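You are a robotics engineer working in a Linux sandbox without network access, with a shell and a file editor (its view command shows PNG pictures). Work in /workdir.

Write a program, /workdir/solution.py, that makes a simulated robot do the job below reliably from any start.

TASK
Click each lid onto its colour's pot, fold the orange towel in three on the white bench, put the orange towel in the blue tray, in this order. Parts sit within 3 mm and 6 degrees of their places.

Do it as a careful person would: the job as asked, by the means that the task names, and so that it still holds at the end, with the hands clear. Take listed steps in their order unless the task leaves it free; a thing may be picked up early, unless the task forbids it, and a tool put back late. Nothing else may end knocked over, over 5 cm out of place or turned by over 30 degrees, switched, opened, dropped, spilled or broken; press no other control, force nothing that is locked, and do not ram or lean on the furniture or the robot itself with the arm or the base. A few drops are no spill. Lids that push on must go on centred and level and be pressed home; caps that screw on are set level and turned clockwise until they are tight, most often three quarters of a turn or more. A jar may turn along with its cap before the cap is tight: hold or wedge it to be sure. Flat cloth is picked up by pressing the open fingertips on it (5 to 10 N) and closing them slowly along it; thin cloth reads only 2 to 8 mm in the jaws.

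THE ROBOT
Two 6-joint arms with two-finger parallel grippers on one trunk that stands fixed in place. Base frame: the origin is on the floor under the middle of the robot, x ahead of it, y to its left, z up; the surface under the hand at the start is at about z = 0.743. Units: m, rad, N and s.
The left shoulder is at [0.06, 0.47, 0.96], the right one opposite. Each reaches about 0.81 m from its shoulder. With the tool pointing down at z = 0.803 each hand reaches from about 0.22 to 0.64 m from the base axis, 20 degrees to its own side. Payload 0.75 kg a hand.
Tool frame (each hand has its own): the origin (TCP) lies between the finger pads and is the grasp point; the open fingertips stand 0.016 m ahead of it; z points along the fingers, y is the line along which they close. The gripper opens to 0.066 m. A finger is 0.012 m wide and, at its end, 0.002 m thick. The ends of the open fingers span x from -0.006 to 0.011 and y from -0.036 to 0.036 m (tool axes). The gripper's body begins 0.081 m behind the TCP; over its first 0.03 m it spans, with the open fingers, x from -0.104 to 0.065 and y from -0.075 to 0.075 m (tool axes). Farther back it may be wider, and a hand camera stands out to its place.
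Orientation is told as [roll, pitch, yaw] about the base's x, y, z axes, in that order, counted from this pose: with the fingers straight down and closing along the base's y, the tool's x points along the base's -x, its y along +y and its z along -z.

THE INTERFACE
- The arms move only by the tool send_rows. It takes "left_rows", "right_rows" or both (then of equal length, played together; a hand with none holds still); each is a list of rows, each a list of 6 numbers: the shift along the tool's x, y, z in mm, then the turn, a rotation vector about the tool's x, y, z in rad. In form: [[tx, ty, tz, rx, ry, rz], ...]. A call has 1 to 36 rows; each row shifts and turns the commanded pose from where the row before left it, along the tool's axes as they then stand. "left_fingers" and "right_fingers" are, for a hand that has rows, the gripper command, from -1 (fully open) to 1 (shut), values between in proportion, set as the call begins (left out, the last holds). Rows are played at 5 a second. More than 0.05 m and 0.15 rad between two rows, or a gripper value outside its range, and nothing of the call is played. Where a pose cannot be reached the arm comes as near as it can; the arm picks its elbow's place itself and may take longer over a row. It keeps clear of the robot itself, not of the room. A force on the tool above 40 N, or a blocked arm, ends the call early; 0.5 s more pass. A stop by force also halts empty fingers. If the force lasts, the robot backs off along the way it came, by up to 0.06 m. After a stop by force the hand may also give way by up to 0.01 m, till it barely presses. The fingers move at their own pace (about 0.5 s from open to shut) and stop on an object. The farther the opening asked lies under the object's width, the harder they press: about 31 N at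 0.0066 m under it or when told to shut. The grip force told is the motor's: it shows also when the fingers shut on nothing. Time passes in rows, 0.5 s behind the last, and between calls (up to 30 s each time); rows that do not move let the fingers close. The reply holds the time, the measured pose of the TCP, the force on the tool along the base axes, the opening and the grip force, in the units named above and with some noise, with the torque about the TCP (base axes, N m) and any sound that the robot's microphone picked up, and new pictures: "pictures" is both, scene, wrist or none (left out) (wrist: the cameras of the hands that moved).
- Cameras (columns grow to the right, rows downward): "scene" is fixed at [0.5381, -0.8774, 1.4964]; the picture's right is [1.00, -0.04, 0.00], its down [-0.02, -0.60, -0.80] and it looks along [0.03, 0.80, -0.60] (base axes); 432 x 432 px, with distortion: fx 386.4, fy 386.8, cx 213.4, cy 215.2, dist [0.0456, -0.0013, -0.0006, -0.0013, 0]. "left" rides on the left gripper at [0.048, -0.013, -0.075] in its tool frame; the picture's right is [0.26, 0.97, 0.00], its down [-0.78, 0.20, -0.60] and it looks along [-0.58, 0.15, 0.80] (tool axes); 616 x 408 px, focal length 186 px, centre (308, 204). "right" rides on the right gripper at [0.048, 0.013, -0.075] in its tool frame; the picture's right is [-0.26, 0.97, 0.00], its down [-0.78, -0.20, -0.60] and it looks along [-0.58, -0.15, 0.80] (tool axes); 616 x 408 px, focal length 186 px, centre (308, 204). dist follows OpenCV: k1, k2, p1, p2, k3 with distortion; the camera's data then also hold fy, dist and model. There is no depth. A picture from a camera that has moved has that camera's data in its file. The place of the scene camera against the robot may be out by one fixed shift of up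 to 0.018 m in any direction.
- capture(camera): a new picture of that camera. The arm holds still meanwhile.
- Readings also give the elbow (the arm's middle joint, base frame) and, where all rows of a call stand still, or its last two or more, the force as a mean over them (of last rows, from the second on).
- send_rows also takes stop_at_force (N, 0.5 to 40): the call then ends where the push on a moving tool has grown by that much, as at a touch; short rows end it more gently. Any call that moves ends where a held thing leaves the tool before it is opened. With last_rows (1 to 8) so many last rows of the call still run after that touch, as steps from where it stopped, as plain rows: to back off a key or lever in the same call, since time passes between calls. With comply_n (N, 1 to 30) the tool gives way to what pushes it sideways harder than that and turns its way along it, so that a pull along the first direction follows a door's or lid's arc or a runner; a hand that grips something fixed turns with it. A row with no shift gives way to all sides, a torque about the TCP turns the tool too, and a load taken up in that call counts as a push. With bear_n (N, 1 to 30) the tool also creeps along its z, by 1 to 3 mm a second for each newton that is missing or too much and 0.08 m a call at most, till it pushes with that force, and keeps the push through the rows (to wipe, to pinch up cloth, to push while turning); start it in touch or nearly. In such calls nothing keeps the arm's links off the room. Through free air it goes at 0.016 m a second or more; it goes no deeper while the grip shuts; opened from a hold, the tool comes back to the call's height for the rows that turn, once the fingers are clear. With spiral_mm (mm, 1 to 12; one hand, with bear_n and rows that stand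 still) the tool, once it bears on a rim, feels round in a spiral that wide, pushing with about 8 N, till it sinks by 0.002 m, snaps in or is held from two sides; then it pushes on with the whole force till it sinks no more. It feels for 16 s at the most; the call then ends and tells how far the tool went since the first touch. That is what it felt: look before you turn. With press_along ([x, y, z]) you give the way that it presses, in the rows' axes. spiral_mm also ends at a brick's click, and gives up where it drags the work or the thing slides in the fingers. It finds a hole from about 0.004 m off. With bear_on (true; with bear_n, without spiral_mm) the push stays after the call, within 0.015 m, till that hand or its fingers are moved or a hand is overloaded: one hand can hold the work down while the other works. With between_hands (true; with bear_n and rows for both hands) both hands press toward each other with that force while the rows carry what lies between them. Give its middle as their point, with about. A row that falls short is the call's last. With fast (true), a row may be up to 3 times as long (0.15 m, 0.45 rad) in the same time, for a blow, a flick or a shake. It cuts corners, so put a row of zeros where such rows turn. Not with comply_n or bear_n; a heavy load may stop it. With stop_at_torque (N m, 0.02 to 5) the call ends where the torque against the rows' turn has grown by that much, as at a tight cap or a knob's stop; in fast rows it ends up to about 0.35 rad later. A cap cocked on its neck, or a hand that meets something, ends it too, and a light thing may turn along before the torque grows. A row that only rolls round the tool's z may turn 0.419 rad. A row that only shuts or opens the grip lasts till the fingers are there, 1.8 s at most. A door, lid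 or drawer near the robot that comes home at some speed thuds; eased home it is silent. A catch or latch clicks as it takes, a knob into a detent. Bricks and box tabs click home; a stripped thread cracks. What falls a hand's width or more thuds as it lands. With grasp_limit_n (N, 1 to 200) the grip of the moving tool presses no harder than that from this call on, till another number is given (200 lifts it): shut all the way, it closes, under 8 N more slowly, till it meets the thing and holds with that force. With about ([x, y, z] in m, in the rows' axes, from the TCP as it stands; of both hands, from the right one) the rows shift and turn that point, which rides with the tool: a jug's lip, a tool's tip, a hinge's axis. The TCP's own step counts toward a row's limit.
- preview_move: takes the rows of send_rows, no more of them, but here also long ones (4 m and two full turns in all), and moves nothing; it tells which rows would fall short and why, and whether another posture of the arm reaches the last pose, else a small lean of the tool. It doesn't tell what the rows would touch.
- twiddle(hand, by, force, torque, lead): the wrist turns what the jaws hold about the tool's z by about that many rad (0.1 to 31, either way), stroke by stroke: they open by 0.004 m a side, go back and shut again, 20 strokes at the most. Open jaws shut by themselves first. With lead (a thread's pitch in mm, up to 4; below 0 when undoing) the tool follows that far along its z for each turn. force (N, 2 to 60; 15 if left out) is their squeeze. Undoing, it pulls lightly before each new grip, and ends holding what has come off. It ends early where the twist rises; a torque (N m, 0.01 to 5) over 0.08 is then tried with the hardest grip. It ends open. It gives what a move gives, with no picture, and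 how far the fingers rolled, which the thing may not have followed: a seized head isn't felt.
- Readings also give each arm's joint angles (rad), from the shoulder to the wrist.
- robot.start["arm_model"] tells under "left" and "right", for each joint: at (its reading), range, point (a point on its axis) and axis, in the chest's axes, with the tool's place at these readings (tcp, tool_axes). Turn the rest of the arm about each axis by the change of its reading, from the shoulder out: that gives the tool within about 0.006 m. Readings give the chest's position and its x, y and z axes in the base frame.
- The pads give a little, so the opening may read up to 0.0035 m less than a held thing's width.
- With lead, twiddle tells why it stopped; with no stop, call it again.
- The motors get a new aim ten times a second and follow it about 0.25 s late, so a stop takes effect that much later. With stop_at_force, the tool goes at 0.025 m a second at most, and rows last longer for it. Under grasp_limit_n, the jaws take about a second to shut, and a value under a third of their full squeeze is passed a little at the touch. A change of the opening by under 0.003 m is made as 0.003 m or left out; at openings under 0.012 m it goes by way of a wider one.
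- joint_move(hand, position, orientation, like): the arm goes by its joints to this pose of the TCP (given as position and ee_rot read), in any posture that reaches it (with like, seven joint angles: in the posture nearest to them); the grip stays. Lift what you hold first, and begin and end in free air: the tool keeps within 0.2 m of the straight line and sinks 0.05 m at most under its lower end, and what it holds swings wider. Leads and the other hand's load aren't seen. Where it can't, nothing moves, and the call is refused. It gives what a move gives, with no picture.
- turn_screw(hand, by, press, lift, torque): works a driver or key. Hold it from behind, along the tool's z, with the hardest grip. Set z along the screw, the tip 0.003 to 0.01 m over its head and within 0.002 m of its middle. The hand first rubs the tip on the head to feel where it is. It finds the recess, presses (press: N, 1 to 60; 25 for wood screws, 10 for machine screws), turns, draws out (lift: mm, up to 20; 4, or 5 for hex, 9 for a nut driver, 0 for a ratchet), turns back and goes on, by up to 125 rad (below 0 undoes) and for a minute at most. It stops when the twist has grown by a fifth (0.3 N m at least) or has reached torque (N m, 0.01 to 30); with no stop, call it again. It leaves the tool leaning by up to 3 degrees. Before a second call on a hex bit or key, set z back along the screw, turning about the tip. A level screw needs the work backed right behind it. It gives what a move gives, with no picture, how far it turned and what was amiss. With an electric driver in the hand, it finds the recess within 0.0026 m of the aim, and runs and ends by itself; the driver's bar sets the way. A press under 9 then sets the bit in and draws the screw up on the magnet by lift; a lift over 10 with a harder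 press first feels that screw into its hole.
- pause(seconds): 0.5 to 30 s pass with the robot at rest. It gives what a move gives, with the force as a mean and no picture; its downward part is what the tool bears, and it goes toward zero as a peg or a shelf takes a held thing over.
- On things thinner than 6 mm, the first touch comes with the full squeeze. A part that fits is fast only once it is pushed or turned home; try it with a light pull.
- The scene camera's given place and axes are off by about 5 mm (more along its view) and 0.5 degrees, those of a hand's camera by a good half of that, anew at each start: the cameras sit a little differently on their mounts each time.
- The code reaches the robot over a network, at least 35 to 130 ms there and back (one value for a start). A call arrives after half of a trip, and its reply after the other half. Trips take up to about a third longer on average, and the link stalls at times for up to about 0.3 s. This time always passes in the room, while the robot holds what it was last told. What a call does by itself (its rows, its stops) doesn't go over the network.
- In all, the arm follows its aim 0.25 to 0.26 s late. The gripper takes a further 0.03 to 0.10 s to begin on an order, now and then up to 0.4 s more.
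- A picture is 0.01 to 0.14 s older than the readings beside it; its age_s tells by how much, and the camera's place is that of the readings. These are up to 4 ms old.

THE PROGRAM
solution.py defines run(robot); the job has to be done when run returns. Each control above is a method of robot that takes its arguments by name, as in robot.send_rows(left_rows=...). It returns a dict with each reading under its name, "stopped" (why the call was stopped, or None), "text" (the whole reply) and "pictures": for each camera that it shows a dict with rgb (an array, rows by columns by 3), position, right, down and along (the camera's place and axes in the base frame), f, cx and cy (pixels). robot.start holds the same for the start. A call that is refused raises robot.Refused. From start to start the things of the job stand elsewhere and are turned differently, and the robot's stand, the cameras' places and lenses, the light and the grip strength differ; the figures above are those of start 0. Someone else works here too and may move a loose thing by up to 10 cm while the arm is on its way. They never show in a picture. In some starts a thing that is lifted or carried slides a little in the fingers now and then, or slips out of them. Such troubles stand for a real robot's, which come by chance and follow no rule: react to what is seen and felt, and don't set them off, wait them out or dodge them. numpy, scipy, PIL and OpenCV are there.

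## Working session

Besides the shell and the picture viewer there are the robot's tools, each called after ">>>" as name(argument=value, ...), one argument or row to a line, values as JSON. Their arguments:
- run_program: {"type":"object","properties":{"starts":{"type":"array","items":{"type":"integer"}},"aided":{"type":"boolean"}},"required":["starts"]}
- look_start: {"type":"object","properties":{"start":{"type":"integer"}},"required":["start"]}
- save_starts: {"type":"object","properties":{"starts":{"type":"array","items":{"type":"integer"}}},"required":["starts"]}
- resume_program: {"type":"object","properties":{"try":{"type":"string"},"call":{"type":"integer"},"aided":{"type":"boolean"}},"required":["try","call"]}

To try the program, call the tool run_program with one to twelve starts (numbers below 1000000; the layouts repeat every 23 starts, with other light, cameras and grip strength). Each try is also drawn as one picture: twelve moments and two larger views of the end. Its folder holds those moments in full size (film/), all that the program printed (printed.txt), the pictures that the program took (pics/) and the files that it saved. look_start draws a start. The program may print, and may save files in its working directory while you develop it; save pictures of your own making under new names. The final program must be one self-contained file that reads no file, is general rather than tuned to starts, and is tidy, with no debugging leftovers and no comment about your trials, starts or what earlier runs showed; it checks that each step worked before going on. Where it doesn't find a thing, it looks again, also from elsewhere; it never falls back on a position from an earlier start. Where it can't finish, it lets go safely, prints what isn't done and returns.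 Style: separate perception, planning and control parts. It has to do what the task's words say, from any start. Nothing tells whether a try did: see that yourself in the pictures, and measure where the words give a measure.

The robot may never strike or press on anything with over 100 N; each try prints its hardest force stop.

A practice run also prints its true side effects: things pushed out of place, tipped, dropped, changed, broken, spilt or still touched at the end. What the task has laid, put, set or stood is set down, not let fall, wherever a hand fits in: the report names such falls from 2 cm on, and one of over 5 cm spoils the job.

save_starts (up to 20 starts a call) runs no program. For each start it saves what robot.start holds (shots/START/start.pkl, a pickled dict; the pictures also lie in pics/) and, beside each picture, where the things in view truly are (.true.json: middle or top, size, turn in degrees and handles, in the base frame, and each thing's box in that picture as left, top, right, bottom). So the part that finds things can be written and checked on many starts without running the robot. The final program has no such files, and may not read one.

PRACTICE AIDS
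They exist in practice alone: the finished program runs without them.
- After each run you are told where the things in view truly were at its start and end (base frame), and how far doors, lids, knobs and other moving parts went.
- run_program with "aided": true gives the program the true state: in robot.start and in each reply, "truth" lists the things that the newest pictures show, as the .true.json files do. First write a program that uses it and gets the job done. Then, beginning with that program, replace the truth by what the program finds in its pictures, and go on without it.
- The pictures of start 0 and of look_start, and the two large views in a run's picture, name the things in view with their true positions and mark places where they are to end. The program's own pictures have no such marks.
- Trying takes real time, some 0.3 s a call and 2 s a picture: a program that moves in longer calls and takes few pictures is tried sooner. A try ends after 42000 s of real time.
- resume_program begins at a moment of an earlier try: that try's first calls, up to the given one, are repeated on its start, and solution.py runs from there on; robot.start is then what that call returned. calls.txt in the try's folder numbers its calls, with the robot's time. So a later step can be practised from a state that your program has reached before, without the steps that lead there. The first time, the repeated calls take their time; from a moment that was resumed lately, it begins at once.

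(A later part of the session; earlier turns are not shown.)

```bash
cd /workdir && cat src/43_towel.py src/45_survey.py src/55_planning.py
```

```text
# ======================================================================================
# Perception: the towel
# ======================================================================================

@dataclass
class Hold:
    """One point or two by which to lift the towel, and the way into the cloth at each.

    `span` is the length of cloth between them and `drop` how far it will hang down. A hold is `clean` if it
    takes the two corners of a hem that lies out straight and whole.
    """
    points: np.ndarray
    inward: np.ndarray
    span: float
    drop: float
    clean: bool = False


@dataclass
class Sheet:
    """A rectangle of cloth; `along` is the way from one striped end toward the other."""
    centre: np.ndarray
    along: np.ndarray
    length: float
    width: float

    def point(self, ahead, aside):
        return self.centre + np.multiply.outer(ahead, self.along) + np.multiply.outer(aside, across(self.along))

    def turned(self, quarters):
        """The same rectangle with `along` turned by so many right angles."""
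        sides = (self.width, self.length) if quarters % 2 else (self.length, self.width)
        return Sheet(self.centre, direction(heading(self.along) + quarters * np.pi / 2), *sides)

    def corners(self, end):
        return self.point(end * self.length / 2, np.array([-0.5, 0.5]) * self.width)


class Towel:
    """The towel as one picture shows it: its outline, counter-clockwise, and its white stripes."""

    STEP, HEADINGS = 0.004, 12

    def __init__(self, view, mask):
        self.view, self.mask = view, mask
        self.area = mask.sum() * view.cell ** 2
        self.centre = view.grid[mask].mean(0)
        self.whole = bool(view.seen[morph(mask, cv2.MORPH_DILATE, 2)].all())
        self.depth = ndimage.distance_transform_edt(mask) * view.cell
        self.outline = self.trace()
        self.inward, self.bend, self.corners = self.find_corners()
        self.stripes = self.find_stripes()

    def trace(self):
        cells = max(cv2.findContours(self.mask.astype(np.uint8), cv2.RETR_EXTERNAL, cv2.CHAIN_APPROX_NONE)[0], key=len)
        points = self.view.place(cells[::int(np.sign(cv2.contourArea(cells, True))), 0])
        points = ndimage.gaussian_filter1d(points, 1.2, axis=0, mode="wrap")
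        marks = np.cumsum(np.linalg.norm(points - np.roll(points, 1, 0), axis=1))
        wanted = np.linspace(0, marks[-1], round(marks[-1] / self.STEP), endpoint=False)
        return np.column_stack([np.interp(wanted, marks, values, period=marks[-1]) for values in points.T])

    def find_corners(self):
        """Along the outline, the way into the cloth and how sharply it bends; and where it bends most."""
        points = self.outline
        before, after = unit(points - np.roll(points, 6, 0)), unit(np.roll(points, -6, 0) - points)
        bend = np.arctan2(np.sum(across(before) * after, 1), np.sum(before * after, 1))
        peaks = np.flatnonzero(bend == ndimage.maximum_filter1d(bend, 9, mode="wrap"))
        return across(unit(before + after)), bend, peaks[bend[peaks] >= min(0.45, np.median(bend[peaks]))]

    def find_stripes(self):
        """For each heading, a map of how clearly a pale band runs that way."""
        saturation = hsv(self.view.colour)[1]
        pale = np.clip(0.92 - saturation / np.median(saturation[self.mask]), 0, 0.4) / 0.4
        pale = (pale * morph(self.mask, cv2.MORPH_ERODE, 0.004 / self.view.cell)).astype(np.float32)
        x, y = np.meshgrid(*[np.arange(-16, 17) * self.view.cell] * 2)
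        maps = []
        for c, s in map(direction, np.arange(self.HEADINGS) * np.pi / self.HEADINGS):
            window, aside = np.exp(-0.5 * ((c * x + s * y) / 0.009) ** 2), c * y - s * x
            bands = [window * (np.abs(aside - middle) < half) for middle, half in ((0, 0.007), (0.014, 0.004), (-0.014, 0.004))]
            band, *flanks = [cv2.filter2D(pale, -1, kernel / kernel.sum()) for kernel in bands]
            maps.append(band - np.maximum(*flanks))
        maps = np.array(maps)
        return np.clip((maps - np.maximum(np.roll(maps, self.HEADINGS // 2, 0), 0) - 0.04) / 0.12, 0, 1)

    def striped(self, places, ways):
        """How clearly stripes run the given ways at the given places."""
        index = np.round(np.arctan2(ways[..., 1], ways[..., 0]) / np.pi * self.HEADINGS).astype(int) % self.HEADINGS
        cells = np.clip(np.round(self.view.cells(places)).astype(int), 0, np.array(self.mask.shape[::-1]) - 1)
        return self.stripes[index, cells[..., 1], cells[..., 0]]

    def hems(self, least_trust):
        """Holds on the stretches of the outline that run from corner to corner beside a stripe, the best first."""
        points, count = self.outline, len(self.outline)
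        beside = np.max([self.striped(points + depth * self.inward, across(self.inward) + slant * self.inward)
                         for depth in np.arange(0.008, 0.05, 0.003) for slant in (-0.2, 0.2)], 0)
        options = []
        for ends in map(list, itertools.permutations(self.corners, 2)):
            stretch = (ends[0] + np.arange((ends[1] - ends[0]) % count + 1)) % count
            length, chord = len(stretch) * self.STEP / TOWEL_WIDTH, distance(*points[ends]) / TOWEL_WIDTH
            trust = beside[stretch].mean()
            merit = length * (trust - 0.5) + 0.5 * chord - 4 * max(length - 1.04, 0) + 0.15 * np.minimum(self.bend[ends], 1.5).sum()
            if chord > 0.55 and length < 1.2 and trust > least_trust:
                options.append((-merit, stretch, trust))
        holds, used = [], np.zeros(count, bool)
        for _, stretch, trust in sorted(options, key=lambda option: option[0]):
            if not used[stretch[1:-1]].any():
                used[stretch] = True
                holds.append(self.hem_hold(stretch, trust))
        return holds

    def hem_hold(self, stretch, trust):
        ends, inset = stretch[[0, -1]], round(CORNER_INSET / self.STEP)
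        chord = self.outline[ends[1]] - self.outline[ends[0]]
        span, drop = min(len(stretch) * self.STEP, TOWEL_WIDTH) - 2 * CORNER_INSET, TOWEL_LENGTH - PINCH_INSET - PINCH_WIDTH / 2
        inward = across(unit([chord, chord]))
        points = self.outline[stretch[[inset, -1 - inset]]] + PINCH_INSET * inward
        on_cloth = self.view.at(self.depth, points + PINCH_WIDTH / 2 * inward).min() > 0.006
        if abs(np.linalg.norm(chord) - TOWEL_WIDTH) < 0.025 and trust > 0.8 and on_cloth:
            return Hold(points, inward, span, drop, True)
        return self.corner_hold(ends, span, drop)

    def corner_hold(self, corners, span, drop):
        return Hold(self.outline[corners] + TIP_INSET * self.inward[corners], self.inward[corners], span, drop)

    def diagonals(self):
        """A hold on two corners that lie so far apart that they must be opposite ones, if there are such."""
        ends = max(map(list, itertools.combinations(self.corners, 2)), key=lambda pair: distance(*self.outline[pair]))
        span = min(distance(*self.outline[ends]), TOWEL_DIAGONAL) - 2 * CORNER_INSET
        return [self.corner_hold(ends, span, TOWEL_DIAGONAL / 2)] if span > TOWEL_LENGTH else []

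    def tips(self, origin):
        """Holds on single corners of the outline, the farthest from a place first."""
        order = np.argsort(-np.linalg.norm(self.outline[self.corners] - origin, axis=1))
        return [self.corner_hold([corner], 0.0, TOWEL_DIAGONAL - 2 * CORNER_INSET) for corner in self.corners[order[:3]]]

    def sheet(self, about_along):
        """The rectangle that the outline's straight parts follow, with `along` nearest to the given way."""
        points = self.outline
        tangent = unit(np.roll(points, -8, 0) - np.roll(points, 8, 0))
        angles = np.arctan2(tangent[:, 1], tangent[:, 0])
        angle = np.angle(np.exp(4j * angles).sum()) / 4
        angle += np.median(wrap(angles - angle, np.pi / 2))
        along = direction(heading(about_along) + wrap(angle - heading(about_along), np.pi / 2))
        normals = np.array([along, across(along), -along, -across(along)])
        sides = [np.median((points @ normal)[np.argsort(across(tangent) @ normal)[:len(points) // 9]]) for normal in normals]
        return Sheet(sides @ normals / 2, along, sides[0] + sides[2], sides[1] + sides[3])

    def nearest(self, places):
        """For each place, the nearest point of the outline."""
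        return self.outline[np.linalg.norm(self.outline - places[:, None], axis=-1).argmin(1)]

    def crossings(self, sheet, aside):
        """Where a line along the rectangle, this far from its middle, enters the cloth and leaves it."""
        line = sheet.point(np.arange(-0.25, 0.25, 0.001), aside)
        return line[np.flatnonzero(self.view.at(self.mask, line) > 0.5)[[0, -1]]]

    def inmost(self, place):
        """The point nearest to a place that has room for both fingers on the cloth."""
        points = self.view.grid[self.depth >= min(0.04, self.depth.max())]
        return points[np.linalg.norm(points - place, axis=1).argmin()]

    def surround(self, margin):
        points = self.outline[::5] + margin * unit(self.outline[::5] - self.centre)
        return np.c_[points, np.full(len(points), self.view.z)]

    def lies_in(self, tray):
        return bool(outside(tray, TRAY_HALF, self.surround(0)).max() < 0)

    def touches(self, tray):
        return bool(outside(tray, TRAY_HALF, self.surround(0)).min() < 0)

    def folded_sheet(self, folds, about_along, slack):
        """The towel's rectangle if it looks as it should with one fold or with two; else None."""
        sheet = self.sheet(about_along)
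        if folds == 2 and sheet.length > sheet.width:
            sheet = sheet.turned(1)
        misses = [abs(sheet.length - TOWEL_LENGTH * (3 - folds) / 3), abs(sheet.width - TOWEL_WIDTH), self.raggedness(sheet)]
        return sheet if max(misses) < slack else None

    def raggedness(self, sheet):
        """How far the outline strays from a rectangle at most, or falls short of one of its corners."""
        local = np.abs((self.outline - sheet.centre) @ np.column_stack([sheet.along, across(sheet.along)]))
        corners = np.concatenate([sheet.corners(-1), sheet.corners(1)])
        return float(max(np.abs(np.max(local - [sheet.length / 2, sheet.width / 2], 1)).max(),
                         np.linalg.norm(self.nearest(corners) - corners, axis=1).max()))

    def stripe_across(self, sheet, ahead, slack=0.02):
        """The share of a rectangle's width along which a stripe shows at about the given place."""
        places = sheet.point(ahead + np.linspace(-slack, slack, 15)[:, None], np.linspace(-0.47, 0.47, 48) * sheet.width)
        return float(np.mean(self.striped(places, across(sheet.along)).max(0) > 0.5))


def outside(box, half, points):
    """How far points lie outside a level rectangle, seen from above; below zero inside it."""
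    return np.max(np.abs(box.local(points)[..., :2]) - half, axis=-1)


def towel_mask(view, bench):
    """The largest orange patch on the bench, with its stripes and stains; None if there is none."""
    on_bench = np.all(np.abs((view.grid - bench.position[:2]) @ bench.axes[:2, :2]) < BENCH_HALF + 0.003, -1)
    orange = has_hue(view.colour, "orange", 0.4, 0.33) & view.seen & on_bench
    orange = morph(morph(orange, cv2.MORPH_OPEN, 0.002 / view.cell), cv2.MORPH_CLOSE, 0.012 / view.cell)
    patches = [patch for patch in regions(orange, 0.005 / view.cell ** 2) if np.median(view.colour[patch].max(-1)) > 0.5]
    return ndimage.binary_fill_holes(patches[0]) if patches else None


def see_towel(picture, bench, height=0.003):
    z = bench.position[2] + height
    view = TopView(picture, z, cell=0.004)
    mask = towel_mask(view, bench)
    if mask is not None:
        view = TopView(picture, z, view.grid[mask].min(0) - 0.04, view.grid[mask].max(0) + 0.04, 0.0015)
        mask = towel_mask(view, bench)
    return None if mask is None else Towel(view, mask)


# ======================================================================================
# Perception: what all sightings say together
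# ======================================================================================

class Survey:
    """One Kalman filter over the bench's height, the places of the rigid things and the cameras' errors."""

    ARM_ERROR = [0.025, 0.008, 0.008, 0.07, 0.05, 0.06, 0.012, 0.007, 0.006]

    def __init__(self):
        self.slots, self.mean, self.covariance = {}, np.zeros(0), np.zeros((0, 0))
        self.assume("height", [NOMINAL_BENCH_Z], [0.01])
        self.assume("scene", np.zeros(6), [0.012] * 3 + [0.008] * 3)

    def __contains__(self, name):
        return name in self.slots

    def __getitem__(self, name):
        return self.mean[self.slots[name]]

    @property
    def bench_z(self):
        return float(self["height"][0])

    def pose(self, name):
        return Pose(at_height(self[name], self.bench_z), turn_z(self[name][2]))

    def assume(self, name, mean, spread):
        """Begins an entry afresh."""
        if name not in self:
            self.slots[name] = len(self.mean) + np.arange(len(mean))
            self.mean, self.covariance = np.r_[self.mean, mean], block_diag(self.covariance, np.eye(len(mean)))
        slots = self.slots[name]
        self.mean[slots] = mean
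        self.covariance[slots] = self.covariance[:, slots] = 0
        self.covariance[slots, slots] = np.square(spread)

    def update(self, names, misfit, noise, limit=np.inf):
        """Draws the named entries toward a misfit of zero; False if the misfit is too large to be true."""
        slots = np.concatenate([self.slots[name] for name in names])
        miss = misfit(self.mean[slots])
        slope = np.zeros((len(miss), len(self.mean)))
        slope[:, slots] = derivative(misfit, self.mean[slots])
        weight = np.linalg.inv(slope @ self.covariance @ slope.T + noise)
        surprise = np.sqrt(miss @ weight @ miss)
        if surprise > limit:
            return False
        gain = self.covariance @ slope.T @ weight / max(1.0, surprise / 3) ** 2
        self.mean = self.mean - gain @ miss
        self.covariance = self.covariance - gain @ slope @ self.covariance
        return True

    def add_arm(self, name, kinematics):
        """An arm's joints are off by degrees, but such that its fingertips are off by millimetres only."""
        self.assume(name, np.zeros(9), self.ARM_ERROR)
        place = at_height(kinematics.shoulder + [0.45, 0, 0], NOMINAL_BENCH_Z + 0.05)
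        slope = kinematics.jacobian(kinematics.inverse(place, FINGERS_DOWN))[:3]
        self.update([name], lambda errors: slope @ errors[:6] + errors[6:], np.eye(3) * 0.005 ** 2)

    def aim(self, picture):
        picture.position, picture.axes = picture.mounting(self[picture.camera])

    def sight(self, name, picture, fit, loose=True):
        """Takes in a thing's fitted pose. A loose thing may have been nudged, or moved right away."""
        seen = Pose(picture.position, picture.axes).relative(fit)

        def misfit(values):
            pose = picture.mounting(values[4:]).carry(seen)
            return np.r_[pose.position - at_height(values, values[3]), turn_vector(pose.axes @ turn_z(-values[2]))]

        place = np.r_[fit.position[:2], heading(fit.axes[:, 0])]
        noise = 4 * fit.covariance + np.diag(np.square([0.0012] * 3 + [0.005] * 3))
        names = [name, "height", picture.camera]
        if name in self and loose:
            self.covariance[self.slots[name], self.slots[name]] += np.square([0.003, 0.003, 0.015])
        if name not in self or not self.update(names, misfit, noise, 6.0) and loose:
            self.assume(name, place, [0.1, 0.1, 0.5])
            self.update(names, misfit, noise, 6.0)
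        self.aim(picture)
        fit.position, fit.axes = Pose(picture.position, picture.axes).carry(seen)


def derivative(function, values, step=1e-5):
    here = function(values)
    return np.column_stack([(function(values + step * e) - here) / step for e in np.eye(len(values))])


# ======================================================================================
# Planning: where a hand can go
# ======================================================================================

FINGERTIP = np.array([0.004, 0.0, 0.016])
HAND_OUTLINE = np.array([(x, side * y, z) for side in (1, -1) for x, y, z in (
    (0.03, 0.075, -0.07), (-0.03, 0.075, -0.07), (0.03, 0.075, -0.111), (-0.03, 0.075, -0.111),
    (-0.104, 0.025, -0.1), (-0.11, 0.025, -0.13), (0.065, 0.025, -0.072), (0.04, 0.045, -0.22), (-0.04, 0.045, -0.22))])
FINGER_OUTLINE = np.array([(0.003 + x * (0.004 + 0.28 * back), y * (0.002 + 0.33 * back), 0.016 - back)
                           for back in np.linspace(0, 0.07, 8) for x in (-1, 1) for y in (-1, 1)])
HAND_BALLS = np.array([(0, 0, -0.02, 0.04), (0, 0.045, -0.085, 0.038), (0, -0.045, -0.085, 0.038), (0, 0, -0.14, 0.042),
                       (-0.078, 0, -0.11, 0.036), (0.045, 0, -0.08, 0.026)])
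OBSTACLES = (("tray", TRAY_HALF, TRAY_HEIGHT), ("block", BLOCK_HALF, SEATED_LID_TOP))
STAND_FRONT, STAND_TOP = 0.18, 0.835


def cheapest(options):
    """Of pairs of cost and choice, the one that costs least."""
    return min(options, key=lambda option: option[0], default=(np.inf, None))


def tool_pose(tip, yaw, tilt, spin=0.0):
    """The fingertips at a point and pointing forward along a heading by `tilt`; `spin` turns the jaws."""
    axes = turn_z(yaw) @ turn_y(-tilt) @ turn_z(spin) @ FINGERS_DOWN
    return Pose(np.asarray(tip, float) - axes @ FINGERTIP, axes)


def level_axes(tool):
    """Level axes that head the way the tool does."""
    return turn_z(heading(np.cross(tool.axes[:, 1], UP)))


def parking_pose(survey, kinematics):
    return tool_pose(at_height(kinematics.shoulder + [0.28, 0, 0], survey.bench_z + 0.22), 0.0, 0.0)


def clearance(survey, points):
    """How far points stay from the bench, from what may stand beyond its far edges, from the robot's own stand,
    and from tray and block."""
    on_bench = survey.pose("bench").local(points)
    gaps = [BENCH_HALF[0] - on_bench[:, 0], BENCH_HALF[1] - np.abs(on_bench[:, 1]), on_bench[:, 2],
            np.maximum(points[:, 0] - STAND_FRONT, points[:, 2] - STAND_TOP)]
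    for name, half, height in OBSTACLES:
        if name in survey:
            gaps.append(np.maximum(outside(survey.pose(name), half, points), on_bench[:, 2] - height))
    return float(np.min(gaps))


def finger_clearance(survey, tool, opening):
    """How far the fingers stay from the block and from the tray's wall, on whichever side of it they are."""
    points = tool.place(FINGER_OUTLINE + np.sign(FINGER_OUTLINE) * [0, opening / 2, 0])
    gaps = [np.inf]
    for name, half, height in OBSTACLES:
        if name in survey:
            beside = outside(survey.pose(name), half, points)
            beside = -beside - 2 * TRAY_FOOT_INSET if name == "tray" and beside[0] < 0 else beside
            gaps.append(np.maximum(beside, points[:, 2] - survey.bench_z - height).min())
    return float(min(gaps))


def strain(survey, kinematics, tool, lift=0.0):
    """Zero where the hand fits and the arm reaches, also when raised by `lift`; more the worse it is."""
    effort = max(kinematics.effort(tool.raised(height)) for height in {0.0, lift})
    return effort + 200 * max(0.008 - clearance(survey, tool.place(HAND_OUTLINE)), 0)


def easiest_yaw(survey, kinematics, tip, tilt, tipped=0.0, hindrance=lambda tool: 0.0):
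    """The cost and the pose of the best heading for a tilt at a point, where the hand may tip farther."""
    def cost(off):
        tools = [tool_pose(tip, outward + off, tilt + more) for more in sorted({0.0, tipped})]
        return max(strain(survey, kinematics, tool, 0.03) for tool in tools) + 0.3 * abs(off) + hindrance(tools[0]), tools[0]
    outward = heading(tip - kinematics.shoulder)
    return cheapest(map(cost, np.radians(np.arange(-90, 91, 15))))


def plan_tilt(survey, kinematics, tips, tipped=0.0):
    """The one tilt that suits the arm best at all the points; at the last the hand may tip farther."""
    def cost(tilt):
        return abs(tilt - 0.07) + sum(easiest_yaw(survey, kinematics, tip, tilt, tipped * (tip is tips[-1]))[0]
                                      for tip in tips)
    return min(np.radians(np.arange(0, 53, 4)), key=cost)


def plan_push(survey, kinematics, tips):
    """Poses that take the fingertips, pointing forward, from one place to another."""
    options = [[tool_pose(tip, heading(tips[1] - tips[0]), tilt) for tip in tips] for tilt in np.radians(np.arange(20, 41, 4))]
    return min(options, key=lambda tools: sum(strain(survey, kinematics, tool) for tool in tools))


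def plan_view(survey, kinematics, lens, points):
    """A near and steep pose that has all the points in sight; `lens` is the hand's picture in the tool frame."""
    target = points.mean(0)
    outward = heading(target - kinematics.shoulder)
    options = []
    for tilt, off in itertools.product(np.radians(np.arange(0, 57, 4)), np.radians(np.arange(-60, 61, 15))):
        axes = tool_pose(target, outward + off, tilt).axes
        reach, ahead = (grid.ravel() for grid in np.meshgrid(np.arange(0.24, 0.65, 0.04), np.arange(0, 0.45, 0.07)))
        sights = unit(np.column_stack([-ahead, 0 * ahead, 1 + 0 * ahead]))
        eyes = target - reach[:, None] * sights @ axes.T
        places = eyes - axes @ lens.position
        coarseness = np.sum((points - eyes[:, None]) ** 2, -1).max(1) / (eyes - target)[:, 2]
        costs = 20 * np.mean(~lens.sees((points - places[:, None]) @ axes), 1) + 3 * coarseness + 0.1 * abs(off)
        options += [(cost, Pose(place, axes)) for cost, place in zip(costs, places)]
    best = (np.inf, None)
    for cost, tool in sorted(options, key=lambda option: option[0]):
        if cost < best[0]:
            best = cheapest([best, (cost + strain(survey, kinematics, tool), tool)])
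    return best[1]


def swing(kinematics, start, goal, floor):
    """Poses that lead from one to another by even turns of the joints, with the fingertips above a floor."""
    def aloft(pose):
        ahead, _, height = pose.place(FINGERTIP)
        return pose.raised(max(floor - height, STAND_TOP + 0.06 - 4 * max(ahead - STAND_FRONT - 0.05, 0) - height, 0))
    ends = [kinematics.within_reach(kinematics.inverse(*aloft(pose))) for pose in (start, goal)]
    return [aloft(Pose(*kinematics.forward(q))) for q in np.linspace(*ends, 7)] + [goal]
```

```bash
cd /workdir && cat src/57_cloth_planning.py src/60_control.py
```

```text
# ======================================================================================
# Planning: moves with pinched cloth
# ======================================================================================

PINCH_WIDTH, PINCH_INSET, CORNER_INSET, RELEASE_WIDTH = 0.058, 0.007, 0.02, 0.033
RELEASE_HEIGHT, SWEEP, OVERHANG = 0.012, 0.03, 0.035
FOLD_HEIGHT, FOLD_RISE = 0.015, 0.0
STOW_INSET, STOW_WIDTH = 0.015, 0.06
SAGS = ((0.1, 0.043), (0.16, 0.088), (0.22, 0.148), (0.3, 0.22))
CONE_QUARTERS = (1, 3)


@dataclass
class Pull:
    """One hand's part in a move: where it pinches, along which heading its jaws close, and where it goes.

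    Each row of `way` holds x, y, the height above the bench and how far the hand has turned. The jaws open
    before the last two rows, which stroke the pinched edge out flat and take the hand away.
    """
    point: np.ndarray
    line: float
    way: list
    width: float
    neat: bool = True


@dataclass
class ClothMove:
    """For each hand that takes part, its poses from the pinch on."""
    paths: dict
    width: float


def stop(place, height, turned=0.0):
    return [*place, height, turned]


def release_way(place, height, sweep, turned=0.0, rise=0.0):
    return [stop(place, height, turned), stop(place + sweep, height + rise, turned), stop(place + sweep, height + 0.08, turned)]


def least_leaning(survey, kinematics, poses, opening):
    """Of poses that lean more and more, the first without strain, else the least strained; with its strain."""
    options = []
    for tool in poses:
        options.append((strain(survey, kinematics, tool) + 200 * max(0.004 - finger_clearance(survey, tool, opening), 0), tool))
        if options[-1][0] == 0:
            break
    return cheapest(options)


def pinch_options(survey, kinematics, pull):
    """The best poses for a pinch: for each, its cost, its heading and the tilts allowed from there on."""
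    start, pinches = at_height(pull.point, survey.bench_z), []
    for yaw, least_tilt in itertools.product(pull.line + np.radians(np.arange(0, 360, 15)), (0, 24)):
        tilts = np.radians(np.arange(least_tilt, 81, 6))
        cost, tool = least_leaning(survey, kinematics, (tool_pose(start, yaw, tilt) for tilt in tilts[tilts < 0.75]), pull.width)
        tips = tool.place(FINGERTIP + np.outer([-0.5, 0.5], [0, pull.width, 0]))
        cost += 200 * max(outside(survey.pose("bench"), BENCH_HALF, tips).max() + 0.002, 0)
        cost += (3.0 if pull.neat else 0.6) * wrap(yaw - pull.line - np.pi / 2, np.pi) ** 2 + 0.6 * (1 + tool.axes[2, 2])
        pinches.append((cost + 0.05 * abs(wrap(yaw - heading(start - kinematics.shoulder))), yaw, tilts, tool))
    return sorted(pinches, key=lambda pinch: pinch[0])[:16]


def pull_options(survey, kinematics, pull):
    """The ways in which one arm can make a pull: for each, its cost, its poses and the room that it takes."""
    options = []
    for cost, yaw, tilts, tool in pinch_options(survey, kinematics, pull):
        poses, worst = [tool], 0.0
        for x, y, height, turned in pull.way:
            tip = np.array([x, y, survey.bench_z + height])
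            outward = heading(tip - kinematics.shoulder)
            tools = (tool_pose(tip, outward, tilt, yaw + turned - outward) for tilt in tilts)
            burden, tool = least_leaning(survey, kinematics, tools, RELEASE_WIDTH)
            unwinds = np.abs(kinematics.inverse(*tool) - kinematics.inverse(*poses[-1])).max() > np.pi
            worst = max(worst, 0.5 * burden + 20 * unwinds)
            poses.append(tool)
        passed = [a.toward(b, share) for a, b in zip(poses, poses[1:]) for share in (0, 0.33, 0.67)]
        options.append((cost + worst, poses, np.array([arm_balls(kinematics, pose) for pose in passed])))
    return options


def arm_balls(kinematics, tool):
    """Balls that fill the forearm and the hand: for each, its centre and its radius."""
    elbow, wrist = kinematics.frames(kinematics.inverse(*tool))[1][2:4]
    return np.r_[np.c_[np.linspace(elbow, wrist, 8), np.full(8, 0.04)], np.c_[tool.place(HAND_BALLS[:, :3]), HAND_BALLS[:, 3]]]


def crowding(one, other):
    """Zero where the balls of two arms keep clear of each other all along their paths; more the nearer they come."""
    one, other = one[:, :, None], other[:, None]
    return 100 * max(0.02 - np.min(np.linalg.norm((one - other)[..., :3], axis=-1) - (one + other)[..., 3]), 0)


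def plan_pulls(survey, pulls):
    """The cost and the move for one arm's pull, or for the pulls that both make together."""
    plans = []
    for options in itertools.product(*[pull_options(survey, arm.kinematics, pull) for arm, pull in pulls.items()]):
        costs, paths, balls = zip(*options)
        move = ClothMove(dict(zip(pulls, paths)), max(pull.width for pull in pulls.values()))
        plans.append((sum(costs) + (crowding(*balls) if len(balls) == 2 else 0), move))
    return cheapest(plans)


def room(survey, places):
    """How far places on the bench are from its edges, and how far from tray and block."""
    points = np.insert(places, 2, survey.bench_z, axis=-1)
    gaps = [outside(survey.pose(name), half, points) for name, half, _ in OBSTACLES if name in survey]
    return -outside(survey.pose("bench"), BENCH_HALF, points), np.min(gaps, axis=0)


def plan_site(survey, shoulders, length, width):
    """A rectangle on the bench for the towel: back from the edge, clear of tray and block, near both shoulders."""
    bench = survey.pose("bench")
    edge = rectangle(np.array([length / 2 + 0.02, width / 2]), 10, 0)[0]
    options = []
    for margin, aside in itertools.product(np.arange(0.05, 0.11, 0.01), np.arange(-0.4, 0.4, 0.005)):
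        site = Sheet(bench.place([margin + length / 2 - BENCH_HALF[0], aside, 0])[:2], bench.axes[:2, 0], length, width)
        gap = room(survey, site.point(*edge.T[:2]))[1].min()
        reaches = [np.linalg.norm(site.corners(1) - shoulder, axis=1).min() for shoulder in shoulders]
        cost = sum(max(reach - 0.5, 0) ** 2 + 6 * max(reach - 0.7, 0) for reach in reaches) + 1.5 * abs(margin - 0.07)
        options.append((cost + 0.3 * max(0.08 - gap, 0) + 2 * max(0.055 - gap, 0) + 30 * max(0.02 - gap, 0), site))
    return cheapest(options)[1]


def plan_shift(survey, shoulders, towel, points):
    """How far to slide the towel so that it lies free, with two of its points within easy reach, one of each arm."""
    shifts = np.stack(np.meshgrid(*[np.arange(-0.6, 0.6, 0.01)] * 2), -1).reshape(-1, 1, 2)
    cost = np.min([np.sum(np.maximum(np.linalg.norm(points[::sense] + shifts - shoulders, axis=-1) - 0.52, 0) ** 2, 1)
                   for sense in (1, -1)], axis=0)
    for places, wanted in ((points, 0.05), (towel.centre, 0.12)):
        cost += 2 * np.maximum(wanted - np.min(room(survey, places + shifts), axis=(0, 2)), 0)
    return shifts[np.argmin(cost + 0.02 * np.linalg.norm(shifts[:, 0], axis=1)), 0]


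def laying_pulls(hold, site, run_up, sense, sag, fold):
    """Lifts the towel till it hangs and draws it onto the site; with `fold`, the last third is then laid back.

    The run-up begins beyond the bench's edge, which wipes the trailing hem out flat. `sense` tells which of the
    hold's points goes to the site's right. `sag` is the height at which the hands stop drawing, with the length of
    cloth that the curve down from there takes up.
    """
    points, lines = hold.points[::sense], hold.inward[::sense]
    facing = across(points[1] - points[0]) if len(points) == 2 else lines[0]
    turned, farthest = wrap(heading(-site.along) - heading(facing)), hold.drop - sag[1]
    profile = [(-run_up, min(hold.drop + 0.06, 0.48)), (-run_up, hold.drop - 0.015), (farthest, sag[0])]
    if fold:
        profile += [(site.length - 0.013, 0.1), (site.length - 0.06, 0.06)]
        end, height, sweep = TOWEL_LENGTH * 4 / 3 - hold.drop + 0.006, RELEASE_HEIGHT, -SWEEP
    else:
        end, height, sweep = farthest + 0.01, 0.2 * sag[0], 0.0
    pulls = []
    for point, line, aside in zip(points, lines, np.array([-0.5, 0.5]) * hold.span):
        foot = site.point(-site.length / 2, aside)
        way = [stop(point, 0.09), stop((point + foot) / 2, 0.9 * hold.drop, turned / 2)]
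        way += [stop(foot + ahead * site.along, up, turned) for ahead, up in profile]
        way += release_way(foot + end * site.along, height, sweep * site.along, turned)
        pulls.append(Pull(point, heading(line), way, PINCH_WIDTH, hold.clean))
    return pulls


def folding_pulls(towel, sheet):
    """Carries the free hem over onto the first crease, in an arc low enough not to drag the rest along."""
    pulls = []
    for aside in np.array([-1, 1]) * (sheet.width / 2 - CORNER_INSET):
        hem, crease = towel.crossings(sheet, aside)
        point, end = hem + PINCH_INSET * sheet.along, crease - (PINCH_INSET + PINCH_WIDTH - 0.018) * sheet.along
        radius = distance(point, end) / 2
        way = [stop(point + share * (end - point), rise * radius) for share, rise in ((0.1, 0.45), (0.5, 0.88), (0.85, 0.55))]
        way += release_way(end, FOLD_HEIGHT, SWEEP * sheet.along, 0.0, FOLD_RISE)
        pulls.append(Pull(point, heading(sheet.along), way, PINCH_WIDTH))
    return pulls


def shifting_pull(point, end, height):
    """Takes a point of the cloth to another place at the given height, and the rest of it along."""
    forward = unit(end - point)
    way = [stop(point, height), stop(end - 0.5 * height * forward, height)] + release_way(end, 0.025, 0.0)
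    return Pull(point, heading(forward), way, PINCH_WIDTH, False)


def stowing_pull(sheet, end, tray, sense):
    """Peels the folded towel up by one open end, turns it as it hangs and lays it along the tray."""
    inward, forward = -end * across(sheet.along), sense * tray.axes[:2, 0]
    point, hanging = sheet.point(0, end * (sheet.width / 2 - STOW_INSET)), TOWEL_WIDTH - STOW_INSET - STOW_WIDTH / 2
    turned = wrap(heading(-forward) - heading(inward))
    foot, aloft = tray.position[:2] - TOWEL_WIDTH / 2 * forward, hanging + TRAY_HEIGHT + 0.03
    way = [stop(point + 0.02 * inward, 0.08), stop(point + 0.12 * inward, 0.22), stop(point + 0.16 * inward, aloft),
           stop((point + foot) / 2, aloft, turned / 2), stop(foot, aloft, turned), stop(foot - 0.012 * forward, hanging + 0.005, turned),
           stop(foot + (hanging - 0.035) * forward, 0.07, turned)]
    return Pull(point, heading(inward), way + release_way(foot + hanging * forward, TRAY_FLOOR + RELEASE_HEIGHT + 0.003, SWEEP * forward, turned),
                STOW_WIDTH)


# ======================================================================================
# Control: the two soft arms
# ======================================================================================

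LONGEST_ROW = 0.049
FULL_OPENING = 0.066


class Arm:
    """One arm: its readings, its last goal and command, and what has been learnt about its errors.

    The joints sag and stick, so a command has to lead the goal by an amount that depends on the posture and
    on the way each joint is turning. `errors` tell how the true pose differs from the read one.
    """

    SAG = np.array([0.0, 0.042, 0.028, 0.06, 0.06, 0.0])
    STICK = np.array([0.003, 0.0, 0.002, 0.002, 0.003, 0.002])
    STICK_UNDER_LOAD = np.array([0.0, 0.03, 0.027, 0.0, 0.0, 0.0])
    STIFFNESS = np.array([200.0, 265.0, 227.0, 25.0, 55.0, 25.0])

    def __init__(self, name, start):
        self.name = name
        self.kinematics = Kinematics(1 if name == "left" else -1, start["arm_model"][name], start["chest position"])
        self.errors = np.zeros(9)
        self.sense = np.zeros(6)
        self.trim = np.zeros(6)
        self.push = np.zeros(3)
        self.asked, self.load = FULL_OPENING, None
        self.read(start)
        self.goal = self.pose
        self.command = Pose(*self.kinematics.forward(self.joints + 0.7 * self.lead(self.joints)))
        self.lens = mounted_picture(Picture(start["pictures"][name]), self.reading, self.opening)

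    def read(self, reply):
        axes = Rotation.from_euler("xyz", reply[self.name + "_ee_rot"]).as_matrix() @ FINGERS_DOWN
        self.reading = Pose(np.array(reply[self.name + "_position"]), axes)
        self.wrist_flipped = reply[self.name + "_joint angles"][5] < 0
        self.force = np.array(reply.get(self.name + "_mean force", reply[self.name + "_force"]))
        self.opening = reply[self.name + "_opening"]

    @property
    def pose(self):
        """Where the tool truly is, as far as the calibration tells."""
        return self.kinematics.true_pose(self.reading, self.errors)

    @property
    def joints(self):
        return self.kinematics.inverse(*self.pose)

    @property
    def tip(self):
        return self.pose.place(FINGERTIP)

    @property
    def holds_lid(self):
        return self.asked < 0.042 < self.opening < 0.056

    @property
    def holds_cloth(self):
        return self.asked < 0.0006 < self.opening

    def recalibrate(self, errors):
        reading = self.kinematics.reading_at(self.kinematics.inverse(*self.goal), self.errors)
        self.goal, self.errors = self.kinematics.true_pose(reading, errors), errors

    def lead(self, joints):
        axes, points, tcp, tool = self.kinematics.frames(joints)
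        lever = -np.cross(axes, points[3] + tool @ [0.02, 0, 0.07] - points)[:, 2]
        stick = self.sense * (self.STICK + self.STICK_UNDER_LOAD * np.abs(lever))
        press = np.cross(axes, tcp + tool @ FINGERTIP - points) @ self.push / self.STIFFNESS
        return stick - self.SAG * lever + press + self.trim

    def row_to(self, goal):
        """The row that takes the command on to where it holds the tool at the next goal."""
        joints = self.kinematics.inverse(*goal)
        self.sense = np.clip(self.sense + wrap(joints - self.kinematics.inverse(*self.goal)) / 0.0008, -1, 1)
        wanted = self.kinematics.reading_at(self.kinematics.within_reach(joints + self.lead(joints)), self.errors)
        command = self.command.toward(wanted, min(1.0, LONGEST_ROW / span(self.command, wanted)))
        step = self.command.relative(command)
        self.goal, self.command = goal, command
        return [float(v) for v in np.r_[1000 * step.position, turn_vector(step.axes)]]

    def resync(self):
        """In free air, after the robot has shifted the command by itself: the command is what holds the arm here."""
        self.goal = self.pose
        self.command = self.kinematics.reading_at(self.joints + self.lead(self.joints), self.errors)

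    def learn(self):
        """After a move through free air: a part of what each joint fell short is added to its lead."""
        short = wrap(self.kinematics.within_reach(self.kinematics.inverse(*self.goal)) - self.joints)
        if np.abs(short).max() > 0.04:
            self.resync()
        else:
            self.trim = np.clip(0.9 * self.trim + 0.45 * np.clip(short, -0.012, 0.012), -0.015, 0.015)
            self.sense = np.clip(self.sense + short * (self.STICK_UNDER_LOAD == 0) / 0.005, -1, 1)


class Rig:
    """Moves the arms along paths, works the fingers and takes calibrated pictures."""

    def __init__(self, robot):
        self.robot = robot
        self.left, self.right = Arm("left", robot.start), Arm("right", robot.start)
        self.arms = (self.left, self.right)
        self.survey = Survey()
        for arm in self.arms:
            self.survey.add_arm(arm.name, arm.kinematics)
        self.scene_white = None
        self.clicks = 0

    def other(self, arm):
        return self.right if arm is self.left else self.left

    def move(self, paths, speed=0.19, opening=None, rest=0, free=True, **options):
        """Takes each arm through its poses, all in step and easing in and out. False if it was stopped."""
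        goals = timed_goals({arm: [arm.goal] + list(poses) for arm, poses in paths.items()}, speed)
        if opening is not None:
            for arm in paths:
                options[arm.name + "_fingers"], arm.asked = 1 - 2 * opening / FULL_OPENING, opening
        count = len(next(iter(goals.values())))
        for first in range(0, count + rest, 36):
            steps = np.minimum(np.arange(first, min(first + 36, count + rest)), count - 1)
            rows = {arm.name + "_rows": [arm.row_to(poses[k]) for k in steps] for arm, poses in goals.items()}
            reply = self.robot.send_rows(**rows, **options)
            self.clicks += reply["text"].count("snap")
            for arm in self.arms:
                arm.read(reply)
            if reply["stopped"]:
                for arm in paths:
                    arm.goal, arm.command = arm.pose, arm.reading
                return False
            if "out of reach" in reply["text"]:
                for arm in paths:
                    arm.resync()
                return False
        if free:
            for arm in paths:
                arm.learn()
        return True

    def go(self, arm, *poses, **options):
        return self.move({arm: poses}, **options)

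    def settle(self, arm, goal, tolerance=0.001):
        """Comes down on a pose in free air by ever shorter steps, till the hand is in line with it."""
        sideways = unit(np.cross(UP, goal.position - arm.kinematics.shoulder))
        for height in (0.014, 0.005, 0.002, 0.001, 0.0, 0.0):
            self.go(arm, goal.raised(height))
            if height < 0.003 and abs((arm.pose.position - goal.position) @ sideways) < tolerance:
                break

    def grip(self, arms, opening, rest=1, **options):
        return self.move({arm: [arm.goal] for arm in arms}, opening=opening, rest=rest, free=False, **options)

    def travel(self, goals, height=0.1, **options):
        """Takes hands to their goals by way of a height above the bench that clears all that lies there."""
        floor = self.survey.bench_z + height
        for arm in goals:
            if arm.wrist_flipped:
                self.recover(arm)
        return self.move({arm: swing(arm.kinematics, arm.goal, goal, floor) for arm, goal in goals.items()}, **options)

    def park(self, *arms):
        poses = {arm: parking_pose(self.survey, arm.kinematics) for arm in arms}
        away = {arm: pose for arm, pose in poses.items() if span(arm.goal, pose) > 0.04}
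        if away and not self.travel(away):
            for arm in away:
                self.recover(arm)

    def recover(self, arm):
        """Takes an arm that is stuck, or whose wrist has gone through its straight posture, to its parking place."""
        self.go(arm, arm.pose.raised(max(self.survey.bench_z + 0.18 - arm.tip[2], 0)))
        tool = parking_pose(self.survey, arm.kinematics)
        try:
            arm.read(self.robot.joint_move(
                hand=arm.name, position=tool.position.tolist(), like=np.insert(arm.kinematics.inverse(*tool), 2, 0).tolist(),
                orientation=Rotation.from_matrix(tool.axes @ FINGERS_DOWN).as_euler("xyz").tolist()))
        except self.robot.Refused:
            return
        arm.resync()

    def scene_picture(self):
        picture = Picture(self.robot.capture(camera="scene")["pictures"]["scene"], self.scene_white)
        self.scene_white = picture.white if self.scene_white is None else self.scene_white
        told = Pose(picture.position, picture.axes)
        picture.camera = "scene"
        picture.mounting = lambda error: Pose(told.position + error[:3], turn(error[3:]) @ told.axes)
        self.survey.aim(picture)
        return picture

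    def hand_picture(self, arm):
        picture = Picture(self.robot.capture(camera=arm.name)["pictures"][arm.name], arm.lens.white)
        picture.camera, reading = arm.name, arm.reading
        picture.mounting = lambda errors: arm.kinematics.true_pose(reading, errors).carry(arm.lens)
        self.survey.aim(picture)
        return picture.hiding(finger_mask(picture, arm.pose, arm.opening))

    def sight(self, name, picture, fit):
        """Hands a fit to the survey, and what it teaches about the joints to the arms."""
        if fit:
            self.survey.sight(name, picture, fit, loose=name != "bench")
            for arm in self.arms:
                arm.recalibrate(self.survey[arm.name])
        return fit


def timed_goals(paths, speed):
    """Samples paths with equally many poses at five goals a second, with a gentle start and end."""
    lengths = np.max([[span(a, b) for a, b in zip(poses, poses[1:])] for poses in paths.values()], axis=0)
    marks = np.r_[0, np.cumsum(lengths)]
    for count in itertools.count(1):
        k = np.arange(count)
        steps = np.minimum(np.minimum(0.015 * (k + 1), 0.003 * 2.6 ** np.minimum(k[::-1], 9)), speed / 5)
        if steps.sum() >= marks[-1]:
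            break
    where = np.interp(np.cumsum(steps) / steps.sum() * marks[-1], marks, np.arange(len(marks)))
    legs = np.minimum(where.astype(int), len(lengths) - 1)
    return {arm: [poses[k].toward(poses[k + 1], w - k) for k, w in zip(legs, where)] for arm, poses in paths.items()}
```

```bash
cd /workdir && cat src/65_lookout.py src/70_lids.py
```

```text
# ======================================================================================
# Control: looking about
# ======================================================================================

class Unfinished(Exception):
    """A step of the job can't be done."""


class Lookout:
    """Takes the cameras to where they are needed and keeps the survey up to date."""

    def __init__(self, rig):
        self.rig, self.survey = rig, rig.survey

    def begin(self):
        """Finds the bench, and by its edges the errors of all three cameras."""
        self.look(doubt=0.04)
        self.rig.park(*self.rig.arms)
        for arm in self.rig.arms:
            self.look(arm, doubt=0.07)
        if "bench" not in self.survey:
            raise Unfinished("the white bench was not found")

    def look(self, arm=None, doubt=0.025):
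        picture = self.rig.hand_picture(arm) if arm else self.rig.scene_picture()
        if arm and arm.holds_lid:
            picture = picture.hiding(lid_mask(picture, arm.pose.carry(arm.load), 0.004))
        guess = self.survey.pose("bench") if "bench" in self.survey else spot_bench(picture)
        self.rig.sight("bench", picture, guess and fit_bench(picture, guess, doubt))
        return picture

    def look_at(self, arm, points):
        """Takes a hand to where its camera sees all the points, and looks."""
        lens = arm.lens.hiding(lid_mask(arm.lens, arm.load, 0.004)) if arm.holds_lid else arm.lens
        self.rig.travel({arm: plan_view(self.survey, arm.kinematics, lens, points)},
                        opening=None if arm.holds_lid else FULL_OPENING)
        return self.look(arm)

    def look_around(self, arm, place, radius):
        return self.look_at(arm, at_height(place, self.survey.bench_z) + circle(radius, 24)[0])

    def pictures(self, arm):
        """Pictures for a search: from the cameras where they are, then from elsewhere with one hand."""
        for camera in (arm, None, self.rig.other(arm)):
            yield self.look(camera)
        for ahead, aside in ((0.3, -0.3), (0.33, 0.05), (0.6, 0.0), (0.58, -0.3), (0.4, 0.25)):
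            yield self.look_around(arm, arm.kinematics.shoulder + [ahead, aside * arm.kinematics.side, 0], 0.15)
        yield self.look()

    def find_tray(self):
        for picture in self.pictures(self.rig.right):
            if self.sight_tray(picture) and self.sight_tray(self.look_into_tray()):
                return
        raise Unfinished("the blue tray was not found")

    def look_into_tray(self):
        return self.look_at(self.rig.right, self.survey.pose("tray").place(rectangle(TRAY_HALF + 0.02, 6, 0)[0]))

    def sight_tray(self, picture):
        guess = spot_tray(picture, self.survey.bench_z)
        return self.rig.sight("tray", picture, guess and fit_tray(picture, guess, 0.03))


# ======================================================================================
# Control: the lids
# ======================================================================================

class LidJob:
    """Clicks each lid onto the pot of its colour.

    A lid fits more closely than the arm can aim. So it is hooked on: tipped with its near side low, slid
    forward till that side meets the pot, which centres it, and then levelled and pushed down.
    """

    GRIP_HEIGHT, SQUEEZE, TIPPED, EASY_REACH = 0.0045, 0.036, 0.2, 0.675
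    HOOK = ((-0.007, 0.011, TIPPED), (-0.007, -0.0015, TIPPED), (0.0015, -0.003, 0.15), (0.0015, -0.005, 0.0),
            (0.0, -0.009, 0.0))

    def __init__(self, lookout):
        self.lookout, self.rig, self.survey, self.arm = lookout, lookout.rig, lookout.survey, lookout.rig.left
        self.pots, self.places = {}, {}
        self.on, self.clicked = set(), set()
        self.tilt, self.drawn = 0.0, np.zeros(3)

    def run(self):
        self.find_block()
        for _ in range(4):
            for name in self.waiting():
                if np.linalg.norm(self.reach_to(name)) > self.EASY_REACH and name not in self.on:
                    self.draw_block_near(name)
                self.cap(name)
            self.find_block()
            if not self.waiting():
                break
        self.push_block_back()
        if self.waiting():
            raise Unfinished("these lids are not clicked on: " + ", ".join(self.waiting()))

    def reach_to(self, name):
        return at_height(self.rim(name) - self.arm.kinematics.shoulder, 0)

    def waiting(self):
        """The colours that are still to be done, the nearest pot first."""
        return sorted(set(LID_COLOURS) - self.clicked, key=lambda name: np.linalg.norm(self.reach_to(name)))

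    def draw_block_near(self, name):
        """Takes an open pot and slides the block by it till the farthest pot is within easy reach."""
        arm, reach = self.arm, self.reach_to(self.waiting()[-1])
        shift = unit(reach) * (self.EASY_REACH - 0.02) - reach
        tool = self.hover(name, plan_tilt(self.survey, arm.kinematics, [self.rim(name), self.rim(name) + shift]),
                          opening=FULL_OPENING)
        block = self.track_block(self.lookout.look(arm))
        if not block:
            return self.find_block()
        tool = tool.shifted(self.rim(name, block) - tool.place([0.006, 0, 0.001]))
        self.rig.settle(arm, tool.raised(0.02), 0.002)
        self.rig.go(arm, tool, free=False)
        self.rig.grip([arm], 0.0)
        self.rig.go(arm, tool.shifted(shift), speed=0.06, free=False)
        self.release()
        self.find_block()
        self.drawn = self.drawn + at_height(self.survey.pose("block").position - block.position, 0)

    def push_block_back(self):
        """Pushes the block back to where it stood, with the half-open fingers against its middle pot."""
        arm = self.arm
        for _ in range(3):
            if np.linalg.norm(self.drawn) < 0.025:
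                return
            block, way = self.survey.pose("block"), -unit(self.drawn)
            middle = block.position + UP * 0.035
            first, last = plan_push(self.survey, arm.kinematics, [middle - 0.03 * way, middle - 0.025 * way - self.drawn])
            self.rig.travel({arm: first.raised(0.05)}, opening=0.028)
            self.rig.settle(arm, first.raised(0.025), 0.002)
            self.rig.go(arm, first, last, speed=0.05, free=False)
            self.rig.go(arm, arm.pose.shifted(-0.004 * way), arm.pose.shifted(0.04 * UP - 0.015 * way))
            self.find_block()
            self.drawn = self.drawn + at_height(self.survey.pose("block").position - block.position, 0)

    def release(self):
        self.rig.go(self.arm, self.arm.pose, free=False)
        self.rig.grip([self.arm], FULL_OPENING)
        self.rig.go(self.arm, self.arm.goal.raised(0.04))

    def cap(self, name):
        self.rig.clicks = 0
        if (self.lift_off(name) or self.pick(name)) and not self.put_on(name) and self.arm.holds_lid:
            self.put_back(name)
        for _ in range(2):
            if name in self.on and not self.rig.clicks:
                self.press(name)
        if name in self.on and self.rig.clicks:
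            self.clicked.add(name)

    def rim(self, name, block=None):
        return (block or self.survey.pose("block")).place(at_height(POT_SPOTS[self.pots[name]], POT_HEIGHT))

    def spot(self, picture, name, block):
        return spot_lid(picture, name, self.survey.pose("bench"), self.survey.pose("tray"), block)

    def note_lids(self, picture):
        """Remembers where the picture shows loose lids."""
        block = self.survey.pose("block") if "block" in self.survey else spot_block(picture, self.survey.bench_z)
        places = {name: self.spot(picture, name, block) for name in set(LID_COLOURS) - self.on}
        self.places.update({name: place for name, place in places.items() if place is not None})

    def find_block(self):
        for picture in self.lookout.pictures(self.arm):
            self.note_lids(picture)
            guess = spot_block(picture, self.survey.bench_z)
            if guess and self.identify_block(self.lookout.look_around(self.arm, guess.position, 0.11)):
                return
        raise Unfinished("the pots were not found")

    def identify_block(self, picture):
        guess = spot_block(picture, self.survey.bench_z)
        pots = guess and assign_pots(picture, guess)
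        fit = pots and fit_block(picture, guess, 0.012, {pots[name]: name for name in self.on})
        if fit:
            self.pots = pots
            self.rig.sight("block", picture, fit)
            self.on -= {name for name in self.on if shows_rim(picture, fit, pots[name])}
            self.clicked &= self.on
        return bool(fit)

    def track_block(self, picture):
        """The block in a close picture, if it still stands about where it stood."""
        lids = {self.pots[name]: name for name in self.on}
        fits = [fit_block(picture, self.survey.pose("block").shifted(shift), 0.006, lids, LEVEL)
                for shift in [np.zeros(3), *circle(0.006, 6)[0]]]
        return self.rig.sight("block", picture, cheapest((-fit.support.sum(), fit) for fit in fits if fit)[1])

    def find_lid(self, name):
        if name not in self.places:
            for picture in self.lookout.pictures(self.arm):
                self.note_lids(picture)
                if name in self.places:
                    break
        return self.places.pop(name, None)

    def pick(self, name):
        arm = self.arm
        for attempt in (0, 0, 0, 1, 2, 3):
            place = self.find_lid(name)
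            if place is None:
                return False
            self.tilt = plan_tilt(self.survey, arm.kinematics, [place, self.rim(name)], self.TIPPED)
            tool = easiest_yaw(self.survey, arm.kinematics, place, abs(self.tilt - 0.2 * attempt))[1]
            self.rig.travel({arm: tool.shifted(0.04 * UP - 0.025 * tool.axes[:, 2])}, opening=FULL_OPENING)
            picture = self.lookout.look(arm)
            seen = self.spot(picture, name, self.survey.pose("block"))
            lid = seen is not None and fit_lid(picture, name, Pose(seen, np.eye(3)), 0.01)
            if seen is not None:
                self.places[name] = seen
            if lid and distance(seen, place) < 0.035 and self.grasp(name, lid, picture, LEVEL):
                return True
        return False

    def lift_off(self, name):
        """Takes up again a lid that lies on its pot without having clicked."""
        if name not in self.on:
            return False
        self.tilt = plan_tilt(self.survey, self.arm.kinematics, [self.rim(name)], self.TIPPED)
        self.hover(name, self.tilt, opening=FULL_OPENING)
        picture = self.lookout.look(self.arm)
        guess = Pose(self.rim(name, self.track_block(picture)) - UP * 0.006, np.eye(3))
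        lid = fit_lid(picture, name, guess, 0.012, PERCHED)
        self.on.discard(name)
        return bool(lid) and distance(lid.position, guess.position) < 0.02 and self.grasp(name, lid, picture, PERCHED)

    def grasp(self, name, lid, picture, spread):
        """Takes a lid, unless a last look from just above it shows that it has moved."""
        arm = self.arm
        tool = easiest_yaw(self.survey, arm.kinematics, lid.position + UP * self.GRIP_HEIGHT, self.tilt,
                           hindrance=lambda option: 0.6 * clutter_under_fingers(picture, option))[1]
        self.rig.travel({arm: tool.raised(0.045)}, 0.05)
        self.rig.settle(arm, tool.raised(0.014), 0.002)
        again = fit_lid(self.rig.hand_picture(arm), name, lid, 0.008, spread)
        if again and distance(again.position, lid.position) < 0.007:
            self.rig.go(arm, tool, free=False)
            self.rig.grip([arm], self.SQUEEZE)
            arm.load = tool.relative(Pose(lid.position, level_axes(tool)))
        if not arm.holds_lid:
            self.rig.grip([arm], FULL_OPENING)
            self.rig.go(arm, tool.raised(0.05))
        return arm.holds_lid

    def hover(self, name, tilt, **options):
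        """Goes to where the camera sees a pot's mouth clear of the fingers; gives the pose for working on it."""
        tool = easiest_yaw(self.survey, self.arm.kinematics, self.rim(name), tilt, self.TIPPED)[1]
        axes = tool.axes @ turn_y(-self.TIPPED)
        self.rig.travel({self.arm: Pose(tool.position + axes @ [-0.042, 0, -0.05], axes)}, 0.075, **options)
        return tool

    def put_back(self, name):
        tip = self.places[name] + UP * (self.GRIP_HEIGHT + 0.002)
        tool = easiest_yaw(self.survey, self.arm.kinematics, tip, self.tilt)[1]
        self.rig.travel({self.arm: tool}, 0.085, free=False)
        self.rig.grip([self.arm], FULL_OPENING)

    def put_on(self, name):
        arm = self.arm
        for _ in range(4):
            self.hover(name, self.tilt)
            if not arm.holds_lid:
                return False
            picture = self.rig.hand_picture(arm)
            lid = fit_lid(picture, name, arm.pose.carry(arm.load), 0.007, IN_HAND)
            if not lid or lid.axes[2, 2] < np.cos(2.2 * self.TIPPED):
                return False
            grasp = lid.relative(arm.pose)
            block = self.track_block(picture.hiding(lid_mask(picture, lid, 0.002)))
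            if not block:
                self.find_block()
            elif self.hook(name, Pose(self.rim(name, block), level_axes(arm.pose)), grasp):
                return True
        return False

    def hook(self, name, rim, grasp):
        """Sets the held lid over the rim and lets go of it; False, still holding it, if it doesn't go on."""
        arm = self.arm
        path = [rim.carry(Pose(np.array([ahead, 0, up]), turn_y(-tipped))).carry(grasp) for ahead, up, tipped in self.HOOK]
        self.rig.settle(arm, path[0])
        self.rig.go(arm, path[1].raised(-0.001), free=False)
        lag = 0.002 + np.clip(arm.pose.position[2] - path[1].position[2], 0, 0.004)
        self.rig.go(arm, *[pose.raised(-lag) for pose in path[1:]], speed=0.04, free=False)
        if not self.rig.clicks:
            self.rig.go(arm, arm.pose.raised(path[-1].position[2] - arm.pose.position[2] - 0.01), free=False)
        if not (self.rig.clicks or arm.holds_lid and arm.pose.position[2] < path[-1].position[2] + 0.0055):
            return False
        self.on.add(name)
        self.release()
        return True

    def press(self, name):
        """Presses on the lid's middle with the shut fingertips, ever harder, till it clicks."""
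        arm = self.arm
        tool = self.hover(name, plan_tilt(self.survey, arm.kinematics, [self.rim(name)]), opening=0.02)
        block = self.track_block(self.lookout.look(arm))
        if not block:
            return self.find_block()
        top = self.rim(name, block) + UP * (SEATED_LID_TOP - POT_HEIGHT)
        tool = tool.shifted(top - tool.place(FINGERTIP))
        self.rig.settle(arm, tool.raised(0.012), 0.002)
        self.rig.go(arm, tool, free=False)
        for force in (14, 22, 28, 33, 37, 40):
            if self.rig.clicks or np.linalg.norm(arm.force) > 35:
                break
            arm.push = -UP * force
            self.rig.go(arm, tool.raised(arm.pose.position[2] - tool.position[2] - 0.0005), free=False, rest=1)
        arm.push = np.zeros(3)
        self.rig.go(arm, tool.raised(0.04))
```

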